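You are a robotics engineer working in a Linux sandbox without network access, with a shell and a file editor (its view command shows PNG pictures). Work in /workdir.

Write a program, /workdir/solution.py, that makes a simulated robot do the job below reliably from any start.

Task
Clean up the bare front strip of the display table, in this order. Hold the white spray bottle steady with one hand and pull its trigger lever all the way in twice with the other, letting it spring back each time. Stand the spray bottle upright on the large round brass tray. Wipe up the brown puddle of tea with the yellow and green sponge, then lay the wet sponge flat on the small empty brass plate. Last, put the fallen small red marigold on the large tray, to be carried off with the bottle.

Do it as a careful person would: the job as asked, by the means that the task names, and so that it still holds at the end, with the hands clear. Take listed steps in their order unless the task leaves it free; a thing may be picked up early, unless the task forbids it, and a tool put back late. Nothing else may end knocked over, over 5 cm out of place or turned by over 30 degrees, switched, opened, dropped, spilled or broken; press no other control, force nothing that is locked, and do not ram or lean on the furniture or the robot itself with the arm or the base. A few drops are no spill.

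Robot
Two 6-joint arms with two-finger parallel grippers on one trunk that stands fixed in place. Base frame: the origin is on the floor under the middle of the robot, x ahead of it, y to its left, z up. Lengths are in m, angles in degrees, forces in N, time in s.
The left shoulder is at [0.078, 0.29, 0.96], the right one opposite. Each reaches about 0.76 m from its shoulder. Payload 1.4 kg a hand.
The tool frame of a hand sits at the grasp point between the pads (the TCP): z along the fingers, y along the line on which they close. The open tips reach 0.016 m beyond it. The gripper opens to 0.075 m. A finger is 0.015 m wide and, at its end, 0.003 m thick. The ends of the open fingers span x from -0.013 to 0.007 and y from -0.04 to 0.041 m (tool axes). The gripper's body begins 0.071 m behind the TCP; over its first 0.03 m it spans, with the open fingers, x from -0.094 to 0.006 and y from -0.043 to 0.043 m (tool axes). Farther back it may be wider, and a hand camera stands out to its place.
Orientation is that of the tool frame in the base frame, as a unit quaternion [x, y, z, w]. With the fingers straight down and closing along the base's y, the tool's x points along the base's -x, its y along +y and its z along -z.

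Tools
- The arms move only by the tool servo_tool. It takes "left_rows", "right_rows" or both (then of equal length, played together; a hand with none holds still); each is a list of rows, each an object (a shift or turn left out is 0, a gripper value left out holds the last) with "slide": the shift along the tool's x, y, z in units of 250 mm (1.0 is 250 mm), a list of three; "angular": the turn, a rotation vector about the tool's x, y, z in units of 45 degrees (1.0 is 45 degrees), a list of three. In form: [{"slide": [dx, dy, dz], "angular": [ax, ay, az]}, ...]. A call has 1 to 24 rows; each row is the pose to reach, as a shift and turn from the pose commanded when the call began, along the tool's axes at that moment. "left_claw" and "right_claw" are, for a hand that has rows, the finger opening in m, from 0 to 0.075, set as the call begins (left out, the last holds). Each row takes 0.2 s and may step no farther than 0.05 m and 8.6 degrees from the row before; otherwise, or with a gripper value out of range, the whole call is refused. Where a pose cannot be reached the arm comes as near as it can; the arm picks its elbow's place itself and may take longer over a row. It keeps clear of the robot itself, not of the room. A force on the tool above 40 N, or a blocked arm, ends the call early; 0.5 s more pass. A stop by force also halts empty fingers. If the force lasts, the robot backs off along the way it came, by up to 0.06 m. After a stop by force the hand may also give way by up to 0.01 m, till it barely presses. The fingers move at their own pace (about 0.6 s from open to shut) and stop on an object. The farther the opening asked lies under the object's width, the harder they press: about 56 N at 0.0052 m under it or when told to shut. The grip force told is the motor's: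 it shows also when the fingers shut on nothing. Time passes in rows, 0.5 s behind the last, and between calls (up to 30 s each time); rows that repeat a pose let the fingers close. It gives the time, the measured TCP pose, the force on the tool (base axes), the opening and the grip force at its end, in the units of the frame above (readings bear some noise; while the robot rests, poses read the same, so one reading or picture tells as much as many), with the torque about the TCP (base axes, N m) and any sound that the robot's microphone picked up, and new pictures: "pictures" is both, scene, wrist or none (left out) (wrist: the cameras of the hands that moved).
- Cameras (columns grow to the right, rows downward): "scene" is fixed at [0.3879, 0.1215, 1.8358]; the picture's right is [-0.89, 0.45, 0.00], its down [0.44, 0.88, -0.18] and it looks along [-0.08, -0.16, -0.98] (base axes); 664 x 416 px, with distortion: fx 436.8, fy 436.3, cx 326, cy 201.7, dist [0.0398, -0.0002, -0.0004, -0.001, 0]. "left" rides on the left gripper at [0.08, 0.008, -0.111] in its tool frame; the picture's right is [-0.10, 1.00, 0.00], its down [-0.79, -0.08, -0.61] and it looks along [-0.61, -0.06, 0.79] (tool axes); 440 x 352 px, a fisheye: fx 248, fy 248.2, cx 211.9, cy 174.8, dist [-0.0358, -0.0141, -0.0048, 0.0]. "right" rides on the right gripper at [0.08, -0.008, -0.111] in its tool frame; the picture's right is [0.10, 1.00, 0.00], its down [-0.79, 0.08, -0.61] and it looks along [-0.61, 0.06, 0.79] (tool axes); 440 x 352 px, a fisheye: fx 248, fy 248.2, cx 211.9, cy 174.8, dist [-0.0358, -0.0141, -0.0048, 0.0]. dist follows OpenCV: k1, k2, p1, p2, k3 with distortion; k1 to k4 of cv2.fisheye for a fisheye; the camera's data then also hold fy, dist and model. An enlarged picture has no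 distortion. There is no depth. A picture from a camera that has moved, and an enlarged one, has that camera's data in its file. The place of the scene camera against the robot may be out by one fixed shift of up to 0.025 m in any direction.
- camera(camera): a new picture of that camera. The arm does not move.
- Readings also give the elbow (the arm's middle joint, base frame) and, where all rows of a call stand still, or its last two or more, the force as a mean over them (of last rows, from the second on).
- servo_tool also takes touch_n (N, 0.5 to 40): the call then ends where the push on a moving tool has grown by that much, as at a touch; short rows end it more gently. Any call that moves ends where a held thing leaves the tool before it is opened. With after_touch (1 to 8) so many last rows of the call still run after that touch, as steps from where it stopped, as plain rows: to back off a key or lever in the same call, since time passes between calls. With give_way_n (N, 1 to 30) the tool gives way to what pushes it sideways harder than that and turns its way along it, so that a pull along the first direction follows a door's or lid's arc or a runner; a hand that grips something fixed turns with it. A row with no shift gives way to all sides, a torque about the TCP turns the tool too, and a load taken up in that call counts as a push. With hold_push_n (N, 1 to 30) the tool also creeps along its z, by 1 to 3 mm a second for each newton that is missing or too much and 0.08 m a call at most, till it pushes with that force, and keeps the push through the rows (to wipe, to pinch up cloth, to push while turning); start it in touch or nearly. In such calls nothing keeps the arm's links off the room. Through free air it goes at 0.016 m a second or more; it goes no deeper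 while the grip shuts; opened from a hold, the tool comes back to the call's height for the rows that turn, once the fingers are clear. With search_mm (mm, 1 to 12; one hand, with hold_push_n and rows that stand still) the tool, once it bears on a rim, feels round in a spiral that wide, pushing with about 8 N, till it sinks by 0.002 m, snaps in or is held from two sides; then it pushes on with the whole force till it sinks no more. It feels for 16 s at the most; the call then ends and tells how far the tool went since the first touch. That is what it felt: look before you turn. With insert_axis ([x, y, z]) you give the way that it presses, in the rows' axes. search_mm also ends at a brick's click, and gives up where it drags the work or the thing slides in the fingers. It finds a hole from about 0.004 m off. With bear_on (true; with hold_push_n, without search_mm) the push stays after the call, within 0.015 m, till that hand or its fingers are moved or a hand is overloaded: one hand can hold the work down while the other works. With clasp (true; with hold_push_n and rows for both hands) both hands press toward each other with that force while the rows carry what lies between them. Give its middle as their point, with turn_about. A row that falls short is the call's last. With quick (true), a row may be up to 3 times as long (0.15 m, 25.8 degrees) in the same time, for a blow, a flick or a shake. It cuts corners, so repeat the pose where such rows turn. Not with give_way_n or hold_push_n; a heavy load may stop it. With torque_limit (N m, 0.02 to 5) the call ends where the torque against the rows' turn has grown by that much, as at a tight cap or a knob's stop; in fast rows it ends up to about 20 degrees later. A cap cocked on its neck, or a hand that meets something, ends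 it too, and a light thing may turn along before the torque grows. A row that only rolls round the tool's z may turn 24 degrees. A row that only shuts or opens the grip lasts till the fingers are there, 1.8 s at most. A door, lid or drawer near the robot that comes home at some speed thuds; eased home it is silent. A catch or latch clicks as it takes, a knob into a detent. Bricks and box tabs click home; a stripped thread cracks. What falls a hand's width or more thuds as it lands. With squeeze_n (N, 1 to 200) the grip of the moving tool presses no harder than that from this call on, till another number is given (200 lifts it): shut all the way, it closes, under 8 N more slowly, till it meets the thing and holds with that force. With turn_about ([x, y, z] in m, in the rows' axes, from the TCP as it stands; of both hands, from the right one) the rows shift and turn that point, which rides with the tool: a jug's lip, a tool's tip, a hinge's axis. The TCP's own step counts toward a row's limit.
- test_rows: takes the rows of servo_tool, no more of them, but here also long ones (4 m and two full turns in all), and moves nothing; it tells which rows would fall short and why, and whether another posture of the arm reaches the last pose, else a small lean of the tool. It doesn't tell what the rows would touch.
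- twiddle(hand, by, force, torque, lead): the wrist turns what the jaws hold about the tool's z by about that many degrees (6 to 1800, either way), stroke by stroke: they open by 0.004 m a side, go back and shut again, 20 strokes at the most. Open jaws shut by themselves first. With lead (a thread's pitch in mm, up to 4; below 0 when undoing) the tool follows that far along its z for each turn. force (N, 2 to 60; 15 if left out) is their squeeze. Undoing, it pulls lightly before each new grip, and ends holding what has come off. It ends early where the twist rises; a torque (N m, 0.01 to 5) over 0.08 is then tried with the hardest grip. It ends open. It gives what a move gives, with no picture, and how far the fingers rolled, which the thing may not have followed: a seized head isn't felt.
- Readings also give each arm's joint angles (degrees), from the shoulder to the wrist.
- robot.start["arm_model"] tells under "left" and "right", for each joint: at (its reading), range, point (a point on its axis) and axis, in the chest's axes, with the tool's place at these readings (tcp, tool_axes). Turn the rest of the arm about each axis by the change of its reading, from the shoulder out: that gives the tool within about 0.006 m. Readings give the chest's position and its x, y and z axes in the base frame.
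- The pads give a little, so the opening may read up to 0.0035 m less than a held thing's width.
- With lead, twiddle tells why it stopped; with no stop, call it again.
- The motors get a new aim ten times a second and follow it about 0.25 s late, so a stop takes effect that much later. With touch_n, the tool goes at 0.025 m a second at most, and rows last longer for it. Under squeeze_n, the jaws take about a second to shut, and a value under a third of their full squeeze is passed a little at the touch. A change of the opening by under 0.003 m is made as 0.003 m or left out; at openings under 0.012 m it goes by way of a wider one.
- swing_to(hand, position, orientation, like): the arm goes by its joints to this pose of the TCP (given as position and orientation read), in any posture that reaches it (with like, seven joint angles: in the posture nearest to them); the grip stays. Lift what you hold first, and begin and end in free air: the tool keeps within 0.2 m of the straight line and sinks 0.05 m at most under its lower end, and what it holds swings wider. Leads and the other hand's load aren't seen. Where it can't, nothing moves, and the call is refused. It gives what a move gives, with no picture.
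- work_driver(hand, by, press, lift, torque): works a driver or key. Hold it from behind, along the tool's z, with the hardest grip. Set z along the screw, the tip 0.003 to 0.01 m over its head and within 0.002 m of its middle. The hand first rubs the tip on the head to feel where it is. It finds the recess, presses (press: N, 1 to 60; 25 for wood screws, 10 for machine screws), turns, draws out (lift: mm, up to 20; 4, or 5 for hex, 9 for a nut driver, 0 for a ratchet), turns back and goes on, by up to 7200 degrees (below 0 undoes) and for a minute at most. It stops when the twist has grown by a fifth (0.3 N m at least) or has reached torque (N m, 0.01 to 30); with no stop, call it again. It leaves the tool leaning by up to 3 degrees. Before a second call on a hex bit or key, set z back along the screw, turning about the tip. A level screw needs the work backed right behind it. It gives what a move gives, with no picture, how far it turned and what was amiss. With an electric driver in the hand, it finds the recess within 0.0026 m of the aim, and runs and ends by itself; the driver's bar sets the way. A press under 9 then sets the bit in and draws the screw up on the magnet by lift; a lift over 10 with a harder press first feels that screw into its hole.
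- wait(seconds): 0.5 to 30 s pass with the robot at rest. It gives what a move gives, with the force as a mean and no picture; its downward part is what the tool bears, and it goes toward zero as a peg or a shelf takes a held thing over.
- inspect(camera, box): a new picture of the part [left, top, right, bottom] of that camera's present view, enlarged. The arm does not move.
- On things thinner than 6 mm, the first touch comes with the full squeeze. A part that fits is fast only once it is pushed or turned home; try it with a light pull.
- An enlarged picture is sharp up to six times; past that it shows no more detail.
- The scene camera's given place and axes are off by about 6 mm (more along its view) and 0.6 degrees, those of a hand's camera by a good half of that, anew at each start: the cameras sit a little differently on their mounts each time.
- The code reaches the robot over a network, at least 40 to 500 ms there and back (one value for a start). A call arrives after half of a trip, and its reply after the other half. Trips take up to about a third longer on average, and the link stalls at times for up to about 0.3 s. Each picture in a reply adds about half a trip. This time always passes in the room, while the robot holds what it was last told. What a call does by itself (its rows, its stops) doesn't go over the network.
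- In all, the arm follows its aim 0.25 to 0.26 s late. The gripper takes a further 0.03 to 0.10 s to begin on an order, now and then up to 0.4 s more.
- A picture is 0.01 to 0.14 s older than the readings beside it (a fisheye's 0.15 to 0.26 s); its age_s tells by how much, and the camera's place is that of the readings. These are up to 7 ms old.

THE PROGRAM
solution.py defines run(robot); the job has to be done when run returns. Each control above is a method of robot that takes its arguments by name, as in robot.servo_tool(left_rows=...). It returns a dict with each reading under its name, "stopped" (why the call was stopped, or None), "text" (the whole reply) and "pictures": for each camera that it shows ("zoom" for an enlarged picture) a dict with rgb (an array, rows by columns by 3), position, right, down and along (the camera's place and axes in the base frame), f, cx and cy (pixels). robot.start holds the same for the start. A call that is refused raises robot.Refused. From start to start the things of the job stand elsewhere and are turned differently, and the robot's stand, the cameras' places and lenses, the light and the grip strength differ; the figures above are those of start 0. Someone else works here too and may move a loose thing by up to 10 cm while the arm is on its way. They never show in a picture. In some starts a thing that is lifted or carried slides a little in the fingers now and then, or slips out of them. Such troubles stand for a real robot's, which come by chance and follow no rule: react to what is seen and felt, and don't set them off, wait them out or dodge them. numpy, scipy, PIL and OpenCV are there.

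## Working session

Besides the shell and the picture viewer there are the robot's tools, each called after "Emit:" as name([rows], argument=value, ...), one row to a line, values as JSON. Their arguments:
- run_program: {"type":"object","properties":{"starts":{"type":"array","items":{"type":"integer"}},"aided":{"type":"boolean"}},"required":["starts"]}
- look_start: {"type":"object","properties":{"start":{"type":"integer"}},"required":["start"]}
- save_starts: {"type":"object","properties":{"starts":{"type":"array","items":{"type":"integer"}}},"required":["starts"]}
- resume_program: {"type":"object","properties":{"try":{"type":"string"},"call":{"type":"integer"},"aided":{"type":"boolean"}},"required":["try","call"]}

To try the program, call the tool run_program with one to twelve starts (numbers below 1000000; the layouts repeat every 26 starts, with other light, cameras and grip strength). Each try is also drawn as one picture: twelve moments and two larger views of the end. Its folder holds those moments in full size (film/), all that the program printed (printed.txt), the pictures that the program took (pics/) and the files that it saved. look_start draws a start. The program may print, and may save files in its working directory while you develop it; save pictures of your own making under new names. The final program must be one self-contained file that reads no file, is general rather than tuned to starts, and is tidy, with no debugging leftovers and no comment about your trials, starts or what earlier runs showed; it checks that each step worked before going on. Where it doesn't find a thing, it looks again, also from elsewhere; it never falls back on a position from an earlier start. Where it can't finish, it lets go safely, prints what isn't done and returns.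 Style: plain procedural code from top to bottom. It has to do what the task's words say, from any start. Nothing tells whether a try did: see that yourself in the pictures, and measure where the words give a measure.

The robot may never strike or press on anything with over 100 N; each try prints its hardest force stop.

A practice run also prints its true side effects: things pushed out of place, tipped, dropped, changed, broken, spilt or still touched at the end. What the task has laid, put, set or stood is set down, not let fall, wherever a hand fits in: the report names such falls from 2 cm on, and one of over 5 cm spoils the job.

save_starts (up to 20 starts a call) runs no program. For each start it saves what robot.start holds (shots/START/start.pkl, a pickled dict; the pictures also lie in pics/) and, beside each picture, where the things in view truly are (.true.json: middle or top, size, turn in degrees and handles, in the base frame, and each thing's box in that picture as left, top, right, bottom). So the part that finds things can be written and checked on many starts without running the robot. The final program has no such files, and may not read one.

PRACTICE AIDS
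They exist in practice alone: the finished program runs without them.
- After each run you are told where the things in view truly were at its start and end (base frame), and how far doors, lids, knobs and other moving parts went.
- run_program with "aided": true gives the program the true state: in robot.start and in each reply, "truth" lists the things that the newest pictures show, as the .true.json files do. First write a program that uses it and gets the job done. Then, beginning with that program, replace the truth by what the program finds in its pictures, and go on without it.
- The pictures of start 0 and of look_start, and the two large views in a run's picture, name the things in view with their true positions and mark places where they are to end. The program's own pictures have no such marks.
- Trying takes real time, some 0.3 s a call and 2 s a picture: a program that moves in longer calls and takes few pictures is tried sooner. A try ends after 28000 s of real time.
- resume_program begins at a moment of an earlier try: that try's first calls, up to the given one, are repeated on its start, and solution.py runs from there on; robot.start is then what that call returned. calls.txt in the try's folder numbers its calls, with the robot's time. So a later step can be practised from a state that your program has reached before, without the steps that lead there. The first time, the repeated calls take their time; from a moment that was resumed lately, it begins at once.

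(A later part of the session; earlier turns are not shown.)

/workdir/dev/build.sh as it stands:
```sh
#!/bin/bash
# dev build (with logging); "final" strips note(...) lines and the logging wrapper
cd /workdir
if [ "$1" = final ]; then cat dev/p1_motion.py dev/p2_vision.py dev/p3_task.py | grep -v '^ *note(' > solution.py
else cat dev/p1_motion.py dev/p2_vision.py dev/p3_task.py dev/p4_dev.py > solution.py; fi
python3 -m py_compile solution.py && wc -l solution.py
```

Emit:
run_program(starts=[202,207,203,289,283,301], aided=true)

```text
start 202: the program ran to its end; ended at 266 s after 220 calls; force stops 0; side effects: none; picture: runs/039_start202/film.png
truly, at the start (base frame, m): spray bottle middle [0.551, -0.076, 0.885], turned 69.0 degrees; spray bottle trigger middle [0.538, -0.111, 0.975], turned to -0.0 degrees (shut 0.0, open 20.0); large brass tray middle [0.487, 0.266, 0.76], turned 174.0 degrees; sponge middle [0.402, -0.11, 0.766]; empty brass plate middle [0.501, -0.312, 0.758], turned 133.0 degrees; red marigold middle [0.539, 0.062, 0.762], turned -37.0 degrees
truly, at the end (base frame, m): spray bottle middle [0.484, 0.292, 0.889], turned -32.0 degrees; spray bottle trigger middle [0.453, 0.311, 0.979], turned to -0.0 degrees (shut 0.0, open 20.0); large brass tray middle [0.49, 0.265, 0.76], turned 176.0 degrees; sponge middle [0.503, -0.311, 0.77]; empty brass plate middle [0.501, -0.312, 0.758], turned 133.0 degrees; red marigold middle [0.463, 0.205, 0.766], turned 47.0 degrees
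truly, parts that move: spray bottle trigger turns from 0 (shut) to 20 (open) degrees: -0 at the start, -0 to 20 on the way, -0 at the end; swing switch turns from 0 (shut) to 24 (open) degrees: -0 at the start, -0 to -0 on the way, -0 at the end; umbrella switch turns from 0 (shut) to 24 (open) degrees: -0 at the start, -0 to -0 on the way, -0 at the end; carousel switch turns from 0 (shut) to 24 (open) degrees: -0 at the start, -0 to -0 on the way, -0 at the end; lights switch turns from 0 (shut) to 24 (open) degrees: 24 at the start, 24 to 24 on the way, 24 at the end; canopy tassel turns from -60 (shut) to 60 (open) degrees: 0 at the start, 0 to 0 on the way, 0 at the end; rose-frocked doll rider turns from -70 (shut) to 70 (open) degrees: -0 at the start, -0 to -0 on the way, -0 at the end; blue-frocked doll rider turns from -70 (shut) to 70 (open) degrees: -0 at the start, -0 to -0 on the way, -0 at the end
The whole job is done.

start 207: the program ran to its end; ended at 279 s after 206 calls; force stops 0; side effects: none; picture: runs/039_start207/film.png
truly, at the start (base frame, m): spray bottle middle [0.578, -0.109, 0.885], turned -160.0 degrees; spray bottle trigger middle [0.613, -0.097, 0.975], turned to -0.0 degrees (shut 0.0, open 20.0); large brass tray middle [0.475, 0.253, 0.76], turned -65.0 degrees; sponge middle [0.406, -0.076, 0.766]; empty brass plate middle [0.553, -0.313, 0.758], turned 35.0 degrees; red marigold middle [0.563, 0.007, 0.762], turned 142.0 degrees
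truly, at the end (base frame, m): spray bottle middle [0.484, 0.265, 0.889], turned 144.0 degrees; spray bottle trigger middle [0.513, 0.243, 0.979], turned to -0.0 degrees (shut 0.0, open 20.0); large brass tray middle [0.475, 0.253, 0.76], turned -65.0 degrees; sponge middle [0.556, -0.314, 0.77]; empty brass plate middle [0.553, -0.313, 0.758], turned 35.0 degrees; red marigold middle [0.447, 0.182, 0.766], turned -130.0 degrees
truly, parts that move: spray bottle trigger turns from 0 (shut) to 20 (open) degrees: -0 at the start, -0 to 20 on the way, -0 at the end; swing switch turns from 0 (shut) to 24 (open) degrees: -0 at the start, -0 to -0 on the way, -0 at the end; umbrella switch turns from 0 (shut) to 24 (open) degrees: -0 at the start, -0 to -0 on the way, -0 at the end; canopy tassel turns from -60 (shut) to 60 (open) degrees: 0 at the start, 0 to 0 on the way, 0 at the end; rose-frocked doll rider turns from -70 (shut) to 70 (open) degrees: -0 at the start, -0 to -0 on the way, -0 at the end; blue-frocked doll rider turns from -70 (shut) to 70 (open) degrees: -0 at the start, -0 to -0 on the way, -0 at the end; canopy tassel turns from -60 (shut) to 60 (open) degrees: 0 at the start, 0 to 0 on the way, 0 at the end; canopy tassel turns from -60 (shut) to 60 (open) degrees: 0 at the start, 0 to 0 on the way, 0 at the end
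The whole job is done.

start 203: the program ran to its end; ended at 213 s after 159 calls; force stops 0; side effects: none; picture: runs/039_start203/film.png
truly, at the start (base frame, m): spray bottle middle [0.601, -0.006, 0.885], turned 102.0 degrees; spray bottle trigger middle [0.608, -0.041, 0.975], turned to -0.0 degrees (shut 0.0, open 20.0); large brass tray middle [0.462, 0.255, 0.76], turned -94.0 degrees; sponge middle [0.41, -0.266, 0.766]; empty brass plate middle [0.569, -0.297, 0.758], turned 103.0 degrees; red marigold middle [0.561, 0.101, 0.762], turned -81.0 degrees
truly, at the end (base frame, m): spray bottle middle [0.461, 0.261, 0.889], turned 145.0 degrees; spray bottle trigger middle [0.491, 0.24, 0.979], turned to -0.0 degrees (shut 0.0, open 20.0); large brass tray middle [0.462, 0.255, 0.76], turned -94.0 degrees; sponge middle [0.57, -0.298, 0.77]; empty brass plate middle [0.569, -0.297, 0.758], turned 103.0 degrees; red marigold middle [0.42, 0.186, 0.766], turned -6.0 degrees
truly, parts that move: spray bottle trigger turns from 0 (shut) to 20 (open) degrees: -0 at the start, -0 to 20 on the way, -0 at the end; blue-frocked doll rider turns from -70 (shut) to 70 (open) degrees: -0 at the start, -0 to -0 on the way, -0 at the end; rose-frocked doll rider turns from -70 (shut) to 70 (open) degrees: -0 at the start, -0 to -0 on the way, -0 at the end; umbrella ride canopy turns from 0 (shut) to 360 (open) degrees: -0 at the start, -0 to -0 on the way, -0 at the end; black-hatted doll rider turns from -70 (shut) to 70 (open) degrees: 0 at the start, 0 to 0 on the way, 0 at the end; canopy tassel turns from -60 (shut) to 60 (open) degrees: -0 at the start, -0 to -0 on the way, -0 at the end; floral-frocked doll rider turns from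 -70 (shut) to 70 (open) degrees: -0 at the start, -0 to -0 on the way, -0 at the end; grey-frocked doll rider turns from -70 (shut) to 70 (open) degrees: -0 at the start, -0 to -0 on the way, -0 at the end
The whole job is done.

start 289: the program ran to its end; ended at 210 s after 173 calls; force stops 0; side effects: none; picture: runs/039_start289/film.png
truly, at the start (base frame, m): spray bottle middle [0.518, -0.09, 0.885], turned 104.0 degrees; spray bottle trigger middle [0.526, -0.126, 0.975], turned to -0.0 degrees (shut 0.0, open 20.0); large brass tray middle [0.416, 0.31, 0.76], turned -125.0 degrees; sponge middle [0.339, -0.102, 0.766]; empty brass plate middle [0.415, -0.256, 0.758], turned -83.0 degrees; red marigold middle [0.503, 0.066, 0.762], turned -167.0 degrees
truly, at the end (base frame, m): spray bottle middle [0.414, 0.31, 0.889], turned 154.0 degrees; spray bottle trigger middle [0.447, 0.294, 0.979], turned to -0.0 degrees (shut 0.0, open 20.0); large brass tray middle [0.416, 0.31, 0.76], turned -125.0 degrees; sponge middle [0.415, -0.253, 0.77]; empty brass plate middle [0.415, -0.256, 0.758], turned -83.0 degrees; red marigold middle [0.385, 0.24, 0.766], turned -69.0 degrees
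truly, parts that move: spray bottle trigger turns from 0 (shut) to 20 (open) degrees: -0 at the start, -0 to 20 on the way, -0 at the end; blue-frocked doll rider turns from -70 (shut) to 70 (open) degrees: -0 at the start, -0 to -0 on the way, -0 at the end; rose-frocked doll rider turns from -70 (shut) to 70 (open) degrees: -0 at the start, -0 to -0 on the way, -0 at the end; umbrella ride canopy turns from 0 (shut) to 360 (open) degrees: -0 at the start, -0 to -0 on the way, -0 at the end; canopy tassel turns from -60 (shut) to 60 (open) degrees: 0 at the start, 0 to 0 on the way, 0 at the end; canopy tassel turns from -60 (shut) to 60 (open) degrees: 0 at the start, 0 to 0 on the way, 0 at the end; swing switch turns from 0 (shut) to 24 (open) degrees: -0 at the start, -0 to -0 on the way, -0 at the end; umbrella switch turns from 0 (shut) to 24 (open) degrees: -0 at the start, -0 to -0 on the way, -0 at the end
The whole job is done.

start 283: the program ran to its end; ended at 189 s after 165 calls; force stops 0; side effects: none; picture: runs/039_start283/film.png
truly, at the start (base frame, m): spray bottle middle [0.5, -0.038, 0.885], turned -90.0 degrees; spray bottle trigger middle [0.5, -0.001, 0.975], turned to -0.0 degrees (shut 0.0, open 20.0); large brass tray middle [0.432, 0.326, 0.76], turned -141.0 degrees; sponge middle [0.385, -0.043, 0.766]; empty brass plate middle [0.416, -0.26, 0.758], turned -18.0 degrees; red marigold middle [0.563, 0.04, 0.762], turned -111.0 degrees; carousel switch middle [0.674, -0.429, 0.802], turned to -0.0 degrees (shut 0.0, open 24.0); umbrella switch middle [0.674, -0.382, 0.802], turned to -0.0 degrees (shut 0.0, open 24.0); lights switch middle [0.675, -0.476, 0.802], turned to 24.0 degrees (shut 0.0,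 open 24.0)
truly, at the end (base frame, m): spray bottle middle [0.432, 0.34, 0.889], turned -25.0 degrees; spray bottle trigger middle [0.399, 0.355, 0.979], turned to -0.0 degrees (shut 0.0, open 20.0); large brass tray middle [0.432, 0.326, 0.76], turned -141.0 degrees; sponge middle [0.421, -0.26, 0.77]; empty brass plate middle [0.416, -0.26, 0.758], turned -18.0 degrees; red marigold middle [0.388, 0.256, 0.766], turned -19.0 degrees
truly, parts that move: spray bottle trigger turns from 0 (shut) to 20 (open) degrees: -0 at the start, -0 to 20 on the way, -0 at the end; carousel switch turns from 0 (shut) to 24 (open) degrees: -0 at the start, -0 to -0 on the way, -0 at the end; umbrella switch turns from 0 (shut) to 24 (open) degrees: -0 at the start, -0 to -0 on the way, -0 at the end; lights switch turns from 0 (shut) to 24 (open) degrees: 24 at the start, 24 to 24 on the way, 24 at the end; blue-frocked doll rider turns from -70 (shut) to 70 (open) degrees: -0 at the start, -0 to -0 on the way, -0 at the end; rose-frocked doll rider turns from -70 (shut) to 70 (open) degrees: -0 at the start, -0 to -0 on the way, -0 at the end; umbrella ride canopy turns from 0 (shut) to 360 (open) degrees: -0 at the start, -0 to -0 on the way, -0 at the end; canopy tassel turns from -60 (shut) to 60 (open) degrees: 0 at the start, 0 to 0 on the way, 0 at the end
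The whole job is done.

start 301: the program ran to its end; ended at 248 s after 164 calls; force stops 0; side effects: none; picture: runs/039_start301/film.png
truly, at the start (base frame, m): spray bottle middle [0.481, -0.067, 0.885], turned 163.0 degrees; spray bottle trigger middle [0.516, -0.078, 0.975], turned to -0.0 degrees (shut 0.0, open 20.0); large brass tray middle [0.404, 0.353, 0.76], turned 74.0 degrees; sponge middle [0.355, -0.055, 0.766]; empty brass plate middle [0.469, -0.267, 0.758], turned -22.0 degrees; red marigold middle [0.538, 0.06, 0.762], turned 41.0 degrees; clay dancer figurine middle [0.641, 0.387, 0.823], turned 2.0 degrees; yellow sari doll middle [0.662, 0.051, 0.841], turned 90.0 degrees; carousel switch middle [0.674, -0.429, 0.802], turned to -0.0 degrees (shut 0.0, open 24.0); umbrella switch middle [0.674, -0.382, 0.802], turned to -0.0 degrees (shut 0.0, open 24.0); lights switch middle [0.675, -0.476, 0.802], turned to 24.0 degrees (shut 0.0, open 24.0)
truly, at the end (base frame, m): spray bottle middle [0.419, 0.36, 0.889], turned 158.0 degrees; spray bottle trigger middle [0.453, 0.346, 0.979], turned to -0.0 degrees (shut 0.0, open 20.0); large brass tray middle [0.404, 0.353, 0.76], turned 74.0 degrees; sponge middle [0.474, -0.266, 0.77]; empty brass plate middle [0.469, -0.267, 0.758], turned -22.0 degrees; red marigold middle [0.375, 0.279, 0.766], turned 139.0 degrees
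truly, parts that move: spray bottle trigger turns from 0 (shut) to 20 (open) degrees: -0 at the start, -0 to 20 on the way, -0 at the end; carousel switch turns from 0 (shut) to 24 (open) degrees: -0 at the start, -0 to -0 on the way, -0 at the end; umbrella switch turns from 0 (shut) to 24 (open) degrees: -0 at the start, -0 to -0 on the way, -0 at the end; lights switch turns from 0 (shut) to 24 (open) degrees: 24 at the start, 24 to 24 on the way, 24 at the end; swing switch turns from 0 (shut) to 24 (open) degrees: -0 at the start, -0 to -0 on the way, -0 at the end; canopy tassel turns from -60 (shut) to 60 (open) degrees: 0 at the start, 0 to 0 on the way, 0 at the end; canopy tassel turns from -60 (shut) to 60 (open) degrees: 0 at the start, 0 to 0 on the way, 0 at the end; canopy tassel turns from -60 (shut) to 60 (open) degrees: 0 at the start, 0 to 0 on the way, 0 at the end
The whole job is done.
```

```bash
cd /workdir && dev/build.sh final && sed -n 1,330p solution.py
```

```text
1313 solution.py
import re
from itertools import product

import cv2
import numpy as np
from scipy import ndimage
from scipy.spatial.transform import Rotation

UP = np.array([0.0, 0.0, 1.0])
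SIDE = {"left": 1.0, "right": -1.0}
JOINTS = [0, 1, 3, 4, 5, 6]
CAMERA = np.array([0.08, 0.0, -0.111])
CHEST_EDGE = np.array([0.21, 0.0, 0.885])
EASY_REACH = 19
STIFFNESS = np.array([80.0, 80.0, 80.0, 10.0, 10.0, 10.0])
ORANGE, WHITE, LABEL = (255, 0, 0), (0, 255, 0), (0, 0, 255)
TABLE = 0.75
STRIP = 0.30
MARBLE_TINTS = (0.12, 0.10)
COLLAR = 0.219
BOTTLE_WEIGHT = 8.0
DISH_FLOOR = 0.0045
SPONGE = (0.09, 0.06, 0.032)
MARIGOLD_GAP = 0.056
TRAY, PLATE = (0.115, 0.02), (0.072, 0.016)

now = {}
aim = {}
room = {}
shift = {}
mount = {}
balance = {}


def heading(azimuth):
    return np.array([np.cos(np.radians(azimuth)), np.sin(np.radians(azimuth)), 0.0])


def azimuth_of(vector):
    return np.degrees(np.arctan2(vector[1], vector[0]))


def wrap(angle, period=360.0):
    return (angle + period / 2) % period - period / 2


def turn(degrees):
    """Rotation matrix of a rotation vector given in degrees."""
    return cv2.Rodrigues(np.radians(np.asarray(degrees, float)))[0]


def turn_of(matrix):
    return Rotation.from_matrix(matrix).as_rotvec(degrees=True)


def attitude(azimuth, pitch, roll=0.0):
    """Tool axes with the fingers pointing to `azimuth`, `pitch` below level, closing sideways."""
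    along = heading(azimuth) * np.cos(np.radians(pitch)) - UP * np.sin(np.radians(pitch))
    across = heading(azimuth + 90)
    return turn(roll * heading(azimuth)) @ np.column_stack([np.cross(across, along), across, along])


def tool(hand):
    return np.array(now[hand + "_position"]), Rotation.from_quat(now[hand + "_orientation"]).as_matrix()


def joints(hand):
    return np.array(now[hand + "_joint angles"])[JOINTS]


def gap(hand):
    return now[hand + "_finger_gap"]


def forward(hand, angles):
    """Tool place and axes, and each joint's point and axis, at these joint angles."""
    model = now["arm_model"][hand]
    axes, shift = np.eye(3), np.array(now["chest position"], float)
    points, hinges = [], []
    for angle, index in zip(angles, JOINTS):
        point, hinge = np.array(model["point"][index]), np.array(model["axis"][index])
        points.append(axes @ point + shift)
        hinges.append(axes @ hinge)
        step = turn(hinge * (angle - model["at"][index]))
        shift = shift + axes @ (point - step @ point)
        axes = axes @ step
    return axes @ model["tcp"] + shift, axes @ np.array(model["tool_axes"]).T, np.array(points), np.array(hinges)


def shoulder(hand):
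    return np.array(now["arm_model"][hand]["point"][0]) * [1, 1, 0]


def outward(hand, place):
    return azimuth_of(np.asarray(place) - shoulder(hand))


def inverse(hand, place, axes):
    """Joint angles for a pose, and the degrees left to the nearest joint limit (below 0: out of reach)."""
    low, high = np.array(now["arm_model"][hand]["range"])[JOINTS].T
    angles = np.array([-SIDE[hand] * outward(hand, place - 0.15 * axes[:, 2]), 30, 80, 20, 90, 0.0])
    for _ in range(40):
        at, at_axes, points, hinges = forward(hand, angles)
        error = np.r_[place - at, 0.2 * np.radians(turn_of(axes @ at_axes.T))]
        if np.linalg.norm(error) < 3e-4:
            straight_elbow = (angles[2] - 25) / 2
            return angles, min((angles - low).min(), (high - angles).min(), straight_elbow)
        jacobian = np.vstack([np.cross(hinges, at - points).T, 0.2 * hinges.T])
        step = np.degrees(jacobian.T @ np.linalg.solve(jacobian @ jacobian.T + 1e-4 * np.eye(6), error))
        angles = np.clip(angles + step * min(1, 25 / np.abs(step).max()), low, high)
    return angles, -5 - 500 * np.linalg.norm(error)


def leeway(hand, place, axes):
    """Degrees left to a joint limit, or millimetres between the hand's camera and the chest if that is less."""
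    ahead, _, above = place + axes @ CAMERA - CHEST_EDGE
    return min(inverse(hand, place, axes)[1], 1000 * max(ahead, above))


def braced(hand, place, axes, load):
    """The pose to command so that the soft joints come to (place, axes) with `load` newtons hanging there."""
    angles = inverse(hand, place, axes)[0]
    at, at_axes, points, hinges = forward(hand, angles)
    lifted = forward(hand, angles + np.degrees(np.cross(hinges, at - points) @ (load * UP) / STIFFNESS))
    return place + lifted[0] - at, lifted[1] @ at_axes.T @ axes


def line(start, end, step, angle):
    shift, twist = end[0] - start[0], turn_of(start[1].T @ end[1])
    count = int(max(1, np.ceil(np.linalg.norm(shift) / step), np.ceil(np.linalg.norm(twist) / angle)))
    return [(start[0] + shift * part, start[1] @ turn(twist * part)) for part in np.arange(1, count + 1) / count]


def command(robot, hand, waypoints, step=0.02, angle=6.0, claw=None, **options):
    """Lead the commanded pose straight through (place, axes) waypoints. True unless the robot stopped on the way."""
    poses = []
    for start, end in zip([aim[hand], *waypoints], waypoints):
        poses += line(start, end, step, angle)
    if claw is not None:
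        options[hand + "_claw"] = claw
    while poses:
        origin, frame = aim[hand]
        options[hand + "_rows"] = [{"slide": (frame.T @ (place - origin) / 0.25).tolist(),
                                    "angular": (turn_of(frame.T @ axes) / 45).tolist()} for place, axes in poses[:24]]
        now.update({"heard": None, **robot.servo_tool(**options)})
        if now["stopped"]:
            aim[hand] = tool(hand)
            return False
        short = re.search(r"out of reach.*?row (\d+)", now["text"])
        played = int(short[1]) if short else len(poses[:24])
        aim[hand], poses = poses[played - 1], poses[played:]
        if short and not poses:
            aim[hand] = tool(hand)
    return True


def move(robot, hand, place, axes=None, **options):
    """Move by what lies between the measured pose and the goal, so that a steady sag is carried along."""
    at, at_axes = tool(hand)
    goal_axes = aim[hand][1] if axes is None else axes @ at_axes.T @ aim[hand][1]
    return command(robot, hand, [(aim[hand][0] + place - at, goal_axes)], **options)


def settle(robot, hand, place, axes, within=0.002, tries=4, step=0.015, **options):
    """Move, then correct what joint friction and the load have left over; ease off where something is in the way."""
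    if leeway(hand, place, axes) < -10:
        return False
    for _ in range(tries):
        if not move(robot, hand, place, axes, step=step, **options):
            return False
        if np.linalg.norm(tool(hand)[0] - place) < within:
            break
        if np.linalg.norm(tool(hand)[0] - aim[hand][0]) > 0.025:
            command(robot, hand, [((aim[hand][0] + 2 * tool(hand)[0]) / 3, aim[hand][1])])
            break
    return not now["stopped"] and np.linalg.norm(tool(hand)[0] - place) < 0.02


def grip(robot, hand, opening, rows=5, **options):
    return command(robot, hand, [aim[hand]] * rows, claw=opening, **options)


def sweep(robot, hand, waypoints, **options):
    """Move through joint-space waypoints."""
    aim[hand], angles = tool(hand), joints(hand)
    poses = [forward(hand, angles)[:2]]
    for target in waypoints:
        fine = [forward(hand, angles + (target - angles) * part)[:2] for part in np.linspace(0, 1, 121)]
        for before, pose in zip(fine, fine[1:]):
            if np.linalg.norm(pose[0] - poses[-1][0]) > 0.04 or np.linalg.norm(turn_of(poses[-1][1].T @ pose[1])) > 8:
                poses.append(before)
        poses.append(fine[-1])
        angles = target
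    return command(robot, hand, poses[1:], 0.042, 8.2, **options)


def folded(hand, azimuth):
    """Joint angles with the hand drawn in and high, clear of all that stands on the table."""
    return inverse(hand, shoulder(hand) + 0.21 * heading(azimuth) + 1.07 * UP, attitude(azimuth, 60))[0]


def fold_to(robot, hand, azimuth, beyond=(), **options):
    facing = -SIDE[hand] * joints(hand)[0]
    return sweep(robot, hand, [folded(hand, facing), folded(hand, azimuth), *beyond], **options)


def park(robot, hand):
    return fold_to(robot, hand, 65 * SIDE[hand])


def reach(robot, hand, place, axes, rise, **options):
    """Draw the arm in, swing it round and come down to the pose from `rise` above it."""
    angles = inverse(hand, place, axes)[0]
    above = inverse(hand, place + rise * UP, axes)[0]
    return fold_to(robot, hand, -SIDE[hand] * angles[0], [above, angles], **options)


def project(view, points):
    points = np.asarray(points, float) - view["position"]
    x, y, z = points @ view["right"], points @ view["down"], points @ view["along"]
    if view.get("model") == "fisheye":
        radius = np.maximum(np.hypot(x, y), 1e-9)
        angle = np.arctan2(radius, z)
        scale = angle * np.polyval([*view["dist"][::-1], 1], np.minimum(angle, 1.25) ** 2) / radius
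    else:
        z = np.maximum(z, 1e-3)
        k1, k2 = view.get("dist", (0, 0))[:2]
        scale = np.polyval([k2, k1, 1], (x * x + y * y) / (z * z)) / z
    return np.stack([view["f"] * x * scale + view["cx"], view.get("fy", view["f"]) * y * scale + view["cy"]], -1)


def scale_at(view, point):
    """Pixels to a metre at that point."""
    return np.linalg.norm(project(view, point + 0.001 * view["right"]) - project(view, point)) * 1000


def ramp(value, zero, one):
    return np.clip((value - zero) / (one - zero), 0, 1).astype(np.float32)


def tints(rgb, blur=0.7):
    """Log ratios red to green and green to blue, which shading hardly changes, and the brightness."""
    rgb = cv2.GaussianBlur(rgb.astype(np.float32), (0, 0), blur)
    logs = np.log(rgb + 8)
    return logs[..., 0] - logs[..., 1], logs[..., 1] - logs[..., 2], rgb.max(-1)


def mount_error(view, place, axes, opening):
    """How far a hand's camera sits off its given place, in tool axes, from where it sees the fingertips."""
    tips = np.array([place + axes @ [0.006, side * (opening / 2 + 0.002), 0.0145] for side in (-1, 1)])
    seen = []
    for column, row in project(view, tips).astype(int):
        window = cv2.resize(view["rgb"][row - 25:row + 45, column - 35:column + 35], None, fx=3, fy=3,
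                            interpolation=cv2.INTER_CUBIC)
        warm, _, bright = tints(window, 1.5)
        finger = bright[-30:] < np.percentile(bright[-30:], 15)
        grey = ((bright < 0.55 * bright[-30:][finger].mean() + 0.45 * np.percentile(bright[:60], 60))
                & (warm > np.median(warm[-30:][finger]) - 0.18))
        labels = ndimage.label(ndimage.binary_opening(grey, np.ones((4, 4))))[0]
        rows, columns = np.nonzero(labels == max(1, np.bincount(labels[-1], labels[-1] > 0).argmax()))
        if len(rows) < 600 or rows.min() == 0 or (rows < rows.min() + 24).sum() > 600:
            return None
        seen.append([column - 35 + (columns[rows < rows.min() + 9].mean() - 1) / 3, row - 25 + (rows.min() - 1) / 3])
    slopes = np.array([(project(view, tips - 0.001 * axis) - project(view, tips)).ravel() * 1000 for axis in axes.T])
    error = np.linalg.lstsq(slopes.T, (seen - project(view, tips)).ravel(), rcond=None)[0]
    return error if np.linalg.norm(error) < 0.016 else None


def ring(radius_x, radius_y, height, squareness=2.0, count=24):
    angles = np.linspace(0, 2 * np.pi, count, endpoint=False)
    x, y = np.cos(angles), np.sin(angles)
    norm = (np.abs(x) ** squareness + np.abs(y) ** squareness) ** (1 / squareness)
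    return np.column_stack([radius_x * x / norm, radius_y * y / norm, np.full(count, height)])


def drum(radius, low, high):
    return np.vstack([ring(radius, radius, low), ring(radius, radius, high)])


def slab(outline, width):
    return np.array([[x, side * width / 2, z] for x, z in outline for side in (-1, 1)])


def render(view, parts, place, axes):
    """Picture of convex parts at a pose, painted in their order."""
    canvas = np.zeros(view["rgb"].shape, np.uint8)
    for points, paint in parts:
        pixels = np.clip(project(view, points @ axes.T + place), -3000, 3000)
        cv2.fillConvexPoly(canvas, cv2.convexHull(np.int32(pixels * 16)), paint, cv2.LINE_AA, 4)
    return canvas.astype(np.float32) / 255


def render_bottle(view, place, axes, pulled=0.0):
    """The bottle, its origin in the middle of the collar and its x towards the nozzle."""
    ahead, _, above = axes.T @ (view["position"] - place)
    body = [(np.vstack([ring(0.053, 0.029, -COLLAR, 2.6), ring(0.053, 0.029, -0.122, 2.6)]), LABEL),
            (np.vstack([ring(0.053, 0.029, -0.122, 2.6), ring(0.046, 0.027, -0.103, 2.5),
                        ring(0.015, 0.014, -0.040)]), WHITE)]
    neck = [(drum(0.0144, -0.040, -0.0094), WHITE)]
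    collar = [(drum(0.017, -0.0094, 0.0094), ORANGE), (drum(0.011, 0.0094, 0.022), ORANGE)]
    tail = [(slab([(-0.019, 0.020), (-0.019, 0.051), (-0.031, 0.043), (-0.040, 0.012), (-0.035, 0.009)], 0.024), WHITE)]
    head = [(slab([(-0.019, 0.020), (0.0456, 0.029), (0.0456, 0.051), (-0.019, 0.051)], 0.024), WHITE)]
    nozzle = [(slab([(0.0456, 0.0335), (0.0597, 0.0335), (0.0597, 0.0473), (0.0456, 0.0473)], 0.0156), ORANGE)]
    pivot = np.array([0.0365, 0, 0.029])
    lever = [((slab(outline, 0.0134) - pivot) @ turn([0, pulled, 0]).T + pivot, ORANGE)
             for outline in ([(0.0346, 0.028), (0.0416, 0.028), (0.0489, 0.002), (0.0421, 0.002)],
                             [(0.0489, 0.002), (0.0421, 0.002), (0.0405, -0.019), (0.0453, -0.019)])]
    column = neck + collar if above > -0.0094 else collar + neck
    middle = tail + column + lever if ahead > -0.019 else lever + column + tail
    top = head + nozzle if ahead > 0.0456 else nozzle + head
    return render(view, body + middle + top if above > 0.022 + 0.14 * ahead else body + top + middle, place, axes)


def fingers_seen(view):
    """Where the camera's own fingers hide the view, 0 to 1."""
    if "hand" not in view:
        return np.zeros(view["rgb"].shape[:2], np.float32)
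    place, axes, opening = view["hand"]
    blade = np.array([[0.008, -0.001, 0.017], [-0.003, -0.001, 0.017], [0.008, 0.004, 0.017], [-0.065, -0.001, -0.05],
                      [0.011, -0.001, -0.055], [0.011, 0.03, -0.055], [-0.06, 0.03, -0.055]]) + [0, opening / 2, 0]
    return render(view, [(blade, WHITE), (blade * [1, -1, 1], WHITE)], place, axes)[..., 1]


def fit_shape(draw, evidence, weight, guess, steps, spreads, blurs):
    """Least-squares fit of the drawing `draw(values)` to the evidence, from coarse to fine.

    `spreads` says how far each value is expected to lie from its guess; `blurs` are in pixels."""
    values, steps, spreads = np.array(guess, float), np.array(steps, float), np.array(spreads, float)
    for blur in blurs:
        for _ in range(4):
```

```bash
cd /workdir && sed -n 331,720p solution.py
```

```text
            def misfit(at):
                return cv2.GaussianBlur((draw(at) - evidence) * weight, (0, 0), blur).ravel()
            residual = misfit(values)
            slopes = np.array([(misfit(values + step) - misfit(values - step)) / 2 for step in np.diag(steps)])
            normal = slopes @ slopes.T
            noise = 1.0 * blur
            prior = noise * (steps / spreads) ** 2
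            change = np.linalg.solve(normal + np.diag(prior), -slopes @ residual - prior * (values - guess) / steps)
            values += steps * change * min(1, 8 / max(np.abs(change).max(), 1e-9))
            if np.abs(change).max() < 0.15:
                break
    return values


def bottle_colours(rgb):
    """How surely each pixel is the bottle's orange, and its white. Where red clips, orange looks paler and yellower."""
    red, green, blue = cv2.split(cv2.GaussianBlur(rgb.astype(np.float32), (0, 0), 0.8))
    hue, clipped = (green - blue) / np.maximum(red - blue, 1), ramp(red, 240, 252)
    orange = (ramp((red - blue) / (red + 8) + 0.18 * clipped, 0.33, 0.47) * ramp(hue, 0.2, 0.3)
              * ramp(hue - 0.09 * clipped, 0.62, 0.52) * ramp(red, 60, 90))
    warm, yellow, bright = tints(rgb)
    return orange, ramp(warm + yellow, 0.21, 0.11) * ramp(np.hypot(warm, yellow), 0.24, 0.16) * ramp(bright, 90, 130)


def coloured(rgb):
    """How surely each pixel is not the bottle's white; dark ones tell nothing."""
    return (1 - bottle_colours(rgb)[1]) * ramp(tints(rgb)[2], 110, 140)


def crop(view, points, margin, longest=200):
    """The part of a view round some points, shrunk if it is large."""
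    pixels = project(view, points)
    left, top = np.maximum(pixels.min(0) - margin, 0).astype(int)
    right, bottom = np.maximum(pixels.max(0) + margin, 0).astype(int)
    rgb = view["rgb"][top:bottom, left:right]
    if min(rgb.shape[:2]) < 12:
        return None
    factor = min(1.0, longest / max(rgb.shape))
    return dict(view, rgb=cv2.resize(rgb, None, fx=factor, fy=factor, interpolation=cv2.INTER_AREA),
                f=view["f"] * factor, fy=view.get("fy", view["f"]) * factor,
                cx=(view["cx"] - left + 0.5) * factor - 0.5, cy=(view["cy"] - top + 0.5) * factor - 0.5)


def slide_template(pairs):
    """Best total match of (evidence, template) pairs of one size, and the pixel shift that gives it."""
    rows, columns = pairs[0][0].shape
    size = (2 * rows, 2 * columns)
    score = np.fft.irfft2(sum(np.fft.rfft2(evidence, size) * np.conj(np.fft.rfft2(template, size))
                              for evidence, template in pairs), size)
    row, column = np.unravel_index(score.argmax(), size)
    return score.max(), np.array([wrap(column, size[1]), wrap(row, size[0])])


def halo(mask, width):
    size = 2 * max(1, int(width)) + 1
    return cv2.dilate(mask, np.ones((size, size))) - mask


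def bottle_match(view, place, axes, pulled=0.0):
    """Overlap of the model's orange with the picture's, and the white share of its white, each 0 to 1."""
    orange, white = bottle_colours(view["rgb"])
    drawn = render_bottle(view, place, axes, pulled) * (1 - fingers_seen(view))[..., None]
    shown = (drawn[..., 0] * orange).sum()
    spilt = (halo(drawn[..., 0], 0.003 * scale_at(view, place)) * orange * (1 - drawn[..., 2])).sum()
    return shown / (drawn[..., 0].sum() + spilt + 1), (drawn[..., 1] * white).sum() / (drawn[..., 1].sum() + 1)


def fit_bottle(view, place, yaw, spreads, pulled=0.0):
    """Refine the collar's place, the bottle's axes and the lever's angle from a near guess.

    The orange parts lead; the white ones only have to keep off what is coloured, since white and grey lie all round."""
    top = slab([(-0.04, -0.04), (-0.04, 0.051), (0.0597, -0.018), (0.0597, 0.051)], 0.034)
    view = crop(view, top @ turn(UP * yaw).T + place, 0.014 * scale_at(view, place))
    if view is None:
        return None
    sharp = scale_at(view, place) * 0.001

    def pose(values):
        return values[:3], turn([*values[4:6], 0]) @ turn(UP * values[3]), values[6]

    def draw(values):
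        at, axes, angle = pose(values)
        return render_bottle(view, at, axes, angle)[..., :2]

    orange, white = bottle_colours(view["rgb"])
    label = render_bottle(view, place, turn(UP * yaw))[..., 2]
    shown = (1 - label - halo(label, 4 * sharp)) * (1 - fingers_seen(view))
    weight = np.dstack([shown * (1 - 0.25 * orange), shown * 0.7 * coloured(view["rgb"])])
    values = fit_shape(draw, np.dstack([orange, white]), weight, [*place, yaw, 0, 0, pulled],
                       [0.001, 0.001, 0.001, 2, 2, 2, 2], spreads, np.maximum(0.8, sharp * np.array([3, 1.5, 0.7])))
    at, axes, angle = pose(values)
    return dict(place=at, yaw=values[3], lean=np.r_[values[4:6], 0], pulled=angle, match=bottle_match(view, at, axes, angle))


def slide_bottle(view, guesses):
    """Each (place, yaw) guess slid across the view to where its top fits best; the best of them first."""
    small = crop(view, guesses[0][0][None], 1000, 240)
    orange, plain = bottle_colours(small["rgb"])[0], 1 - coloured(small["rgb"])
    found = []
    for place, yaw in guesses:
        drawn = render_bottle(small, place, turn(UP * yaw))
        parts = drawn[..., 0] / (drawn[..., 0].sum() + 1)
        white = drawn[..., 1] * render(small, [(drum(0.06, -0.05, 0.06), WHITE)], place, np.eye(3))[..., 1]
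        rim = halo(parts, 0.004 * scale_at(small, place))
        score, (across, down) = slide_template([(orange, parts - 0.4 * rim), (plain, 0.35 * white / (white.sum() + 1))])
        depth = (place - view["position"]) @ view["along"]
        found.append((score, place + (across * view["right"] + down * view["down"]) * depth / small["f"], yaw))
    return [entry[1:] for entry in sorted(found, key=lambda entry: -entry[0])]


def bottle_from_hand(view, place, yaw):
    """The bottle as a hand's camera sees it, searched for round where it is expected."""
    guesses = [(view["position"] + (place - view["position"]) * factor, yaw) for factor in (0.87, 0.93, 1.0, 1.07, 1.15)]
    return fit_bottle(view, *slide_bottle(view, guesses)[0], [0.02, 0.02, 0.02, 3, 3, 3, 0.05])


def flatten(view, corner, size, height, cell):
    """The view as seen from straight above on a level plane: rows run along x, columns along y."""
    x, y = np.meshgrid(*[corner[k] + cell * np.arange(int(size[k] / cell)) for k in (0, 1)], indexing="ij")
    pixels = project(view, np.dstack([x, y, np.full_like(x, height)])).astype(np.float32)
    return cv2.remap(view["rgb"], pixels[..., 0], pixels[..., 1], cv2.INTER_LINEAR), x, y


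def patch(inside, cell, half):
    """Template from a test on offsets along x and y."""
    offsets = cell * np.arange(-int(half / cell), int(half / cell) + 1)
    return np.float32(inside(*np.meshgrid(offsets, offsets, indexing="ij")))


def mean_over(evidence, template):
    return cv2.filter2D(evidence, -1, template / template.sum(), borderType=cv2.BORDER_CONSTANT)


def find_cloth(view):
    """A place on the edge at which the cloth begins."""
    rgb, x, _ = flatten(view, (0.25, -0.5), (0.65, 1.0), TABLE, 0.004)
    warm, yellow, bright = tints(rgb, 1.5)
    shown = bright > 0
    cloth = (shown & (warm - yellow < -0.15) & (warm < -0.05)).sum(1) / np.maximum(shown.sum(1), 60)
    return dict(place=np.array([x[np.argmax(cloth > 0.35), 0], 0, TABLE])) if cloth.max() > 0.35 else None


def strip_map(view, height, cell=0.002):
    return flatten(view, (room["cloth"] - STRIP - 0.04, -0.7), (STRIP + 0.18, 1.4), height, cell)


def bare_tints(view):
    """The tints and the brightness of the bare top in this view."""
    warm, yellow, bright = tints(flatten(view, (room["cloth"] - 0.24, -0.7), (0.21, 1.4), TABLE, 0.004)[0], 1.0)
    bare = bright >= 0.75 * np.percentile(bright[bright >= min(60, bright.max())], 75)
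    return np.median(warm[bare]), np.median(yellow[bare]), np.median(bright[bare])


def colour_gains(view):
    """Gains for red, green and blue that give the bare top its own pink, whatever the camera's colour cast.

    An overexposed top looks paler than it is, so there only a warm cast can be told."""
    *cast, bright = bare_tints(view)
    warm, yellow = np.minimum(np.subtract(MARBLE_TINTS, cast), 0 if bright > 245 else 1)
    if max(abs(warm), abs(yellow)) > 0.2:
        return np.ones(3)
    gains = np.exp([warm, 0, -yellow])
    return gains * min(1 / gains.min(), max(1, 245 / bright) / gains[0])


def bottle_from_above(view):
    """Places and yaws at which a white head with an orange nozzle shows, the likeliest first."""
    rgb, x, y = strip_map(view, TABLE + COLLAR + 0.049)
    orange, white = bottle_colours(rgb)
    scores = []
    yaws = np.arange(0, 360, 10)
    for yaw in yaws:
        def box(back, front, side):
            def inside(dx, dy):
                ahead = dx * heading(yaw)[0] + dy * heading(yaw)[1]
                return (ahead > back) & (ahead < front) & (np.abs(dy * heading(yaw)[0] - dx * heading(yaw)[1]) < side)
            return patch(inside, 0.002, 0.075)
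        scores.append(mean_over(white, box(-0.03, 0.043, 0.011)) * mean_over(orange, box(0.047, 0.057, 0.007)))
    best, which = np.max(scores, 0), np.argmax(scores, 0)
    peaks = np.argwhere((best == ndimage.maximum_filter(best, 9)) & (best > 0.1))
    found = []
    for row, column in sorted(peaks, key=lambda peak: -best[tuple(peak)])[:12]:
        place, yaw = np.array([x[row, column], y[row, column], TABLE + COLLAR]), yaws[which[row, column]]
        near = crop(view, place[None], 0.2 * scale_at(view, place), 400)
        found.append((np.prod(bottle_match(near, place, turn(UP * yaw))) + 0.3 * best[row, column], place, yaw))
    return [entry[1:] for entry in sorted(found, key=lambda entry: -entry[0])]


def standing_bottle(view, near):
    """The upright bottle in an enlarged view round `near`, at any yaw."""
    guesses = bottle_from_above(view)[:3]
    for place, yaw in slide_bottle(view, [(near, yaw) for yaw in range(0, 360, 15)])[:3]:
        sight = place - view["position"]
        guesses.append((place + sight * (near[2] - place[2]) / sight[2], yaw))
    spreads = [0.01, 0.01, view_slack(view), 15, view_lean(view), view_lean(view), 0.01]
    fits = [fit_bottle(view, place, yaw, spreads) for place, yaw in guesses]
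    fits = [fit for fit in fits if fit and fit["match"][0] > 0.58 and fit["match"][1] > 0.65]
    return max(fits, key=lambda fit: np.prod(fit["match"]), default=None)


def sponge_green(rgb):
    warm, yellow, _ = tints(rgb)
    return ramp(warm, -0.07, -0.2) * ramp(yellow, 0.08, 0.17)


def marigold_red(rgb):
    warm, yellow, _ = tints(rgb)
    return ramp(warm, 0.42, 0.66) * ramp(warm - 1.5 * yellow, -0.02, 0.14)


def glare(rgb):
    return ramp(rgb.min(-1).astype(float), 230, 245)


def brass(rgb, bare):
    """How surely each pixel is brass, and how much it tells: the grey arm and white things tell nothing."""
    warm, yellow, _ = tints(rgb)
    metal = ramp(yellow - bare[1] - 0.5 * np.minimum(warm - bare[0], 0), 0.06, 0.16)
    metal *= ramp(warm, -0.25, -0.1) * ramp(warm, 0.6, 0.45)
    colourless = ramp(warm - bare[0], -0.05, -0.09) * ramp(warm - bare[0], -0.35, -0.25)
    return metal, np.maximum(metal, 1 - colourless)


def sponge_pad(low=-0.006, high=0.0):
    """The green pad, or with other heights any layer of the sponge; origin in the middle of its top."""
    corners = [np.array([x * (SPONGE[0] / 2 - 0.007), y * (SPONGE[1] / 2 - 0.007), 0]) for x in (-1, 1) for y in (-1, 1)]
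    return np.vstack([drum(0.007, low, high) + corner for corner in corners])


def dish_shape(radius, depth):
    return np.vstack([ring(radius, radius, 0, count=60), ring(radius - 0.012, radius - 0.012, -depth, count=60)])


def marigold_shape():
    return np.vstack([ring(radius, radius, height)
                      for radius, height in ((0.008, -0.011), (0.0155, -0.004), (0.0155, 0.003), (0.009, 0.011))])


def fit_solid(view, points, colours, place, yaw, spreads, blurs=(6, 3, 1)):
    """Refine the place, yaw and lean of a convex thing of one colour; `colours` gives evidence and weight."""
    view = crop(view, points @ turn(UP * yaw).T + place, 0.03 * scale_at(view, place))
    if view is None:
        return None
    evidence, weight = colours(view)
    weight = weight * (1 - fingers_seen(view)) * (ndimage.maximum_filter(view["rgb"].max(-1), 3) > 12)

    def pose(values):
        return values[:3], turn([*values[4:], 0]) @ turn(UP * values[3])

    def draw(values):
        return render(view, [(points, WHITE)], *pose(values))[..., 1]

    sharp = 0.001 * scale_at(view, place)
    values = fit_shape(draw, evidence, weight, [*place, yaw, 0, 0], [0.001, 0.001, 0.001, 2, 2, 2], spreads,
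                       np.maximum(0.8, sharp * np.array(blurs)))
    drawn = draw(values)
    spilt = (halo(drawn, 4 * sharp) * evidence * weight).sum()
    match = (drawn * evidence * weight).sum() / ((drawn * weight).sum() + spilt + 1)
    return dict(place=values[:3], yaw=values[3], lean=np.r_[values[4:], 0], match=match)


def peak(view, score, x, y, height):
    """The best place on a map, its score and its layer; only round the view's "near" if it has one."""
    if "near" in view:
        score = score * (np.hypot(x - view["near"][0], y - view["near"][1]) < 0.07)
    best = np.unravel_index(score.argmax(), score.shape)
    return np.array([x[best[-2:]], y[best[-2:]], height]), score[best], best[0]


def find_sponge(view):
    rgb, x, y = strip_map(view, TABLE + SPONGE[2], 0.003)
    green = sponge_green(rgb)
    yaws, scores = np.arange(0, 180, 10), []
    for yaw in yaws:
        def box(margin):
            return patch(lambda dx, dy: (np.abs(dx * heading(yaw)[0] + dy * heading(yaw)[1]) < SPONGE[0] / 2 + margin)
                         & (np.abs(dy * heading(yaw)[0] - dx * heading(yaw)[1]) < SPONGE[1] / 2 + margin), 0.003, 0.08)
        scores.append(mean_over(green, box(0)) - mean_over(green, box(0.016) - box(0.003)))
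    place, score, which = peak(view, np.array(scores) - 0.25 * (x > room["cloth"] + 0.01), x, y, TABLE + SPONGE[2])
    if score < 0.45:
        return None
    found = fit_solid(view, sponge_pad(), lambda part: (sponge_green(part["rgb"]), 1.0), place, yaws[which],
                      [0.02, 0.02, view_slack(view), 30, *[view_lean(view)] * 2])
    return found if found and found["match"] > 0.7 else None


def find_marigold(view):
    rgb, x, y = strip_map(view, TABLE + 0.014)
    red = marigold_red(rgb)
    score = (mean_over(red, patch(lambda dx, dy: np.hypot(dx, dy) < 0.015, 0.002, 0.016))
             - 1.5 * mean_over(red, patch(lambda dx, dy: np.abs(np.hypot(dx, dy) - 0.029) < 0.005, 0.002, 0.035)))
    place, score, _ = peak(view, score - 0.3 * (x > room["cloth"] + 0.01), x, y, TABLE + 0.012)
    if score < 0.35:
        return None
    found = fit_solid(view, marigold_shape(), lambda part: (marigold_red(part["rgb"]), 1.0), place, 0,
                      [0.02, 0.02, view_slack(view), 0.01, 0.01, 0.01], (3, 1))
    return found if found and found["match"] > (0.6 if "hand" in view else 0.33) else None


def find_dish(view, dish):
    radius, depth = dish
    bare = bare_tints(view)
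    rgb, x, y = strip_map(view, TABLE + depth, 0.003)
    metal, weight = brass(rgb, bare)

    def band(evidence, inner, outer):
        return mean_over(evidence, patch(lambda dx, dy: (np.hypot(dx, dy) >= inner) & (np.hypot(dx, dy) < outer),
                                         0.003, outer))
    votes = (2 * metal - 1) * weight * (rgb.max(-1) > 0) * (1 - glare(rgb))
    score = (band(votes, radius - 0.014, radius - 0.002) + 0.3 * band(votes, 0, radius - 0.014)
             - 1.5 * band(metal, radius + 0.005, radius + 0.017) - 0.5 * band(metal, radius + 0.017, radius + 0.04))
    place, score, _ = peak(view, score - 0.8 * (x > room["cloth"] + 0.01), x, y, TABLE + depth)
    if score < 0.25:
        return None

    def rim(part):
        metal, weight = brass(part["rgb"], bare)
        floor, within = (render(part, [(ring(size, size, 0), WHITE)], place, np.eye(3))[..., 1]
                         for size in (radius - 0.025, radius - 0.005))
        return metal, weight * (1 - floor) * (1 - within * glare(part["rgb"]))
    found = fit_solid(view, dish_shape(radius, depth), rim, place, 0,
                      [0.02, 0.02, view_slack(view), 0.01, *[view_lean(view)] * 2])
    return found if found and found["match"] > 0.55 else None


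def without(view, *solids):
    """The view with the camera's own fingers and some convex solids blacked out."""
    hidden = fingers_seen(view) + render(view, [(solid, WHITE) for solid in solids], 0, np.eye(3))[..., 1]
    return dict(view, rgb=view["rgb"] * (hidden == 0)[..., None])


def find_tray(view):
    return find_dish(view, TRAY)


def find_plate(view):
    return find_dish(without(view, pillar(room["tray"]["place"], TRAY[0], TRAY[1])), PLATE)


def view_slack(view):
    """How far the height of a thing on the table may seem off in this view."""
    return 0.015 if "hand" in view else 1e-4


def view_lean(view):
    return 3.0 if "hand" in view else 0.01


def pillar(place, radius, height):
    """A round solid that stands on the table."""
    return drum(radius, TABLE, TABLE + height) + place * [1, 1, 0]


def tea_map(view, level):
    """Where the strip is browner than its bare top by `level`, in square millimetres, and the place of each of them.

    Where red clips, only a clear yellow counts."""
    rgb, x, y = flatten(view, (room["cloth"] - STRIP + 0.006, -0.7), (STRIP - 0.026, 1.4), TABLE, 0.001)
    warm, yellow, bright = tints(rgb, 1.2)
    brown, bare = yellow - 0.75 * warm, bare_tints(view)
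    shown = (ndimage.minimum_filter(rgb.max(-1), 9) > 0) & (bright > 0.42 * bare[2])
    tea = shown & (bright < 250)
    if tea.any():
        tea &= brown > min(np.median(brown[tea]), bare[1] - 0.75 * bare[0] + 0.03) + level
    tea |= shown & (bright >= 250) & (brown > 0.1) & (yellow > max(bare[1], MARBLE_TINTS[1]) + 0.09)
    return ndimage.binary_opening(tea, np.ones((3, 3))), np.dstack([x, y, np.full_like(x, TABLE)])


def find_puddle(view):
    """The densest patch of tea, with the parts of it that glare cuts off."""
    tea, places = tea_map(view, 0.07)
    density = ndimage.gaussian_filter(np.float32(tea), 25)
    labels = ndimage.label(density > 0.15 * density.max())[0]
    points = places[tea & (labels == labels.flat[density.argmax()])]
    return dict(place=(points.min(0) + points.max(0)) / 2, points=points) if len(points) > 400 else None


def look(robot, camera, around=None, half=0.08):
    """A new picture; with `around`, enlarged to `half` metres on each side of that point."""
    view = robot.camera(camera=camera)["pictures"][camera]
    if camera in SIDE and mount[camera] is None and gap(camera) > 0.07:
        mount[camera] = mount_error(view, *tool(camera), gap(camera))
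    if around is not None:
        middle, size = project(view, around), half * scale_at(view, around)
        limit = np.array(view["rgb"].shape[1::-1])
        box = np.r_[np.clip(middle - size, 0, limit - 40), np.clip(middle + size, 40, limit)]
        view = robot.inspect(camera=camera, box=[int(edge) for edge in box])["pictures"]["zoom"]
    if camera in SIDE:
        error = np.zeros(3) if mount[camera] is None else mount[camera]
        view = dict(view, position=view["position"] + tool(camera)[1] @ error, hand=(*tool(camera), gap(camera)))
```

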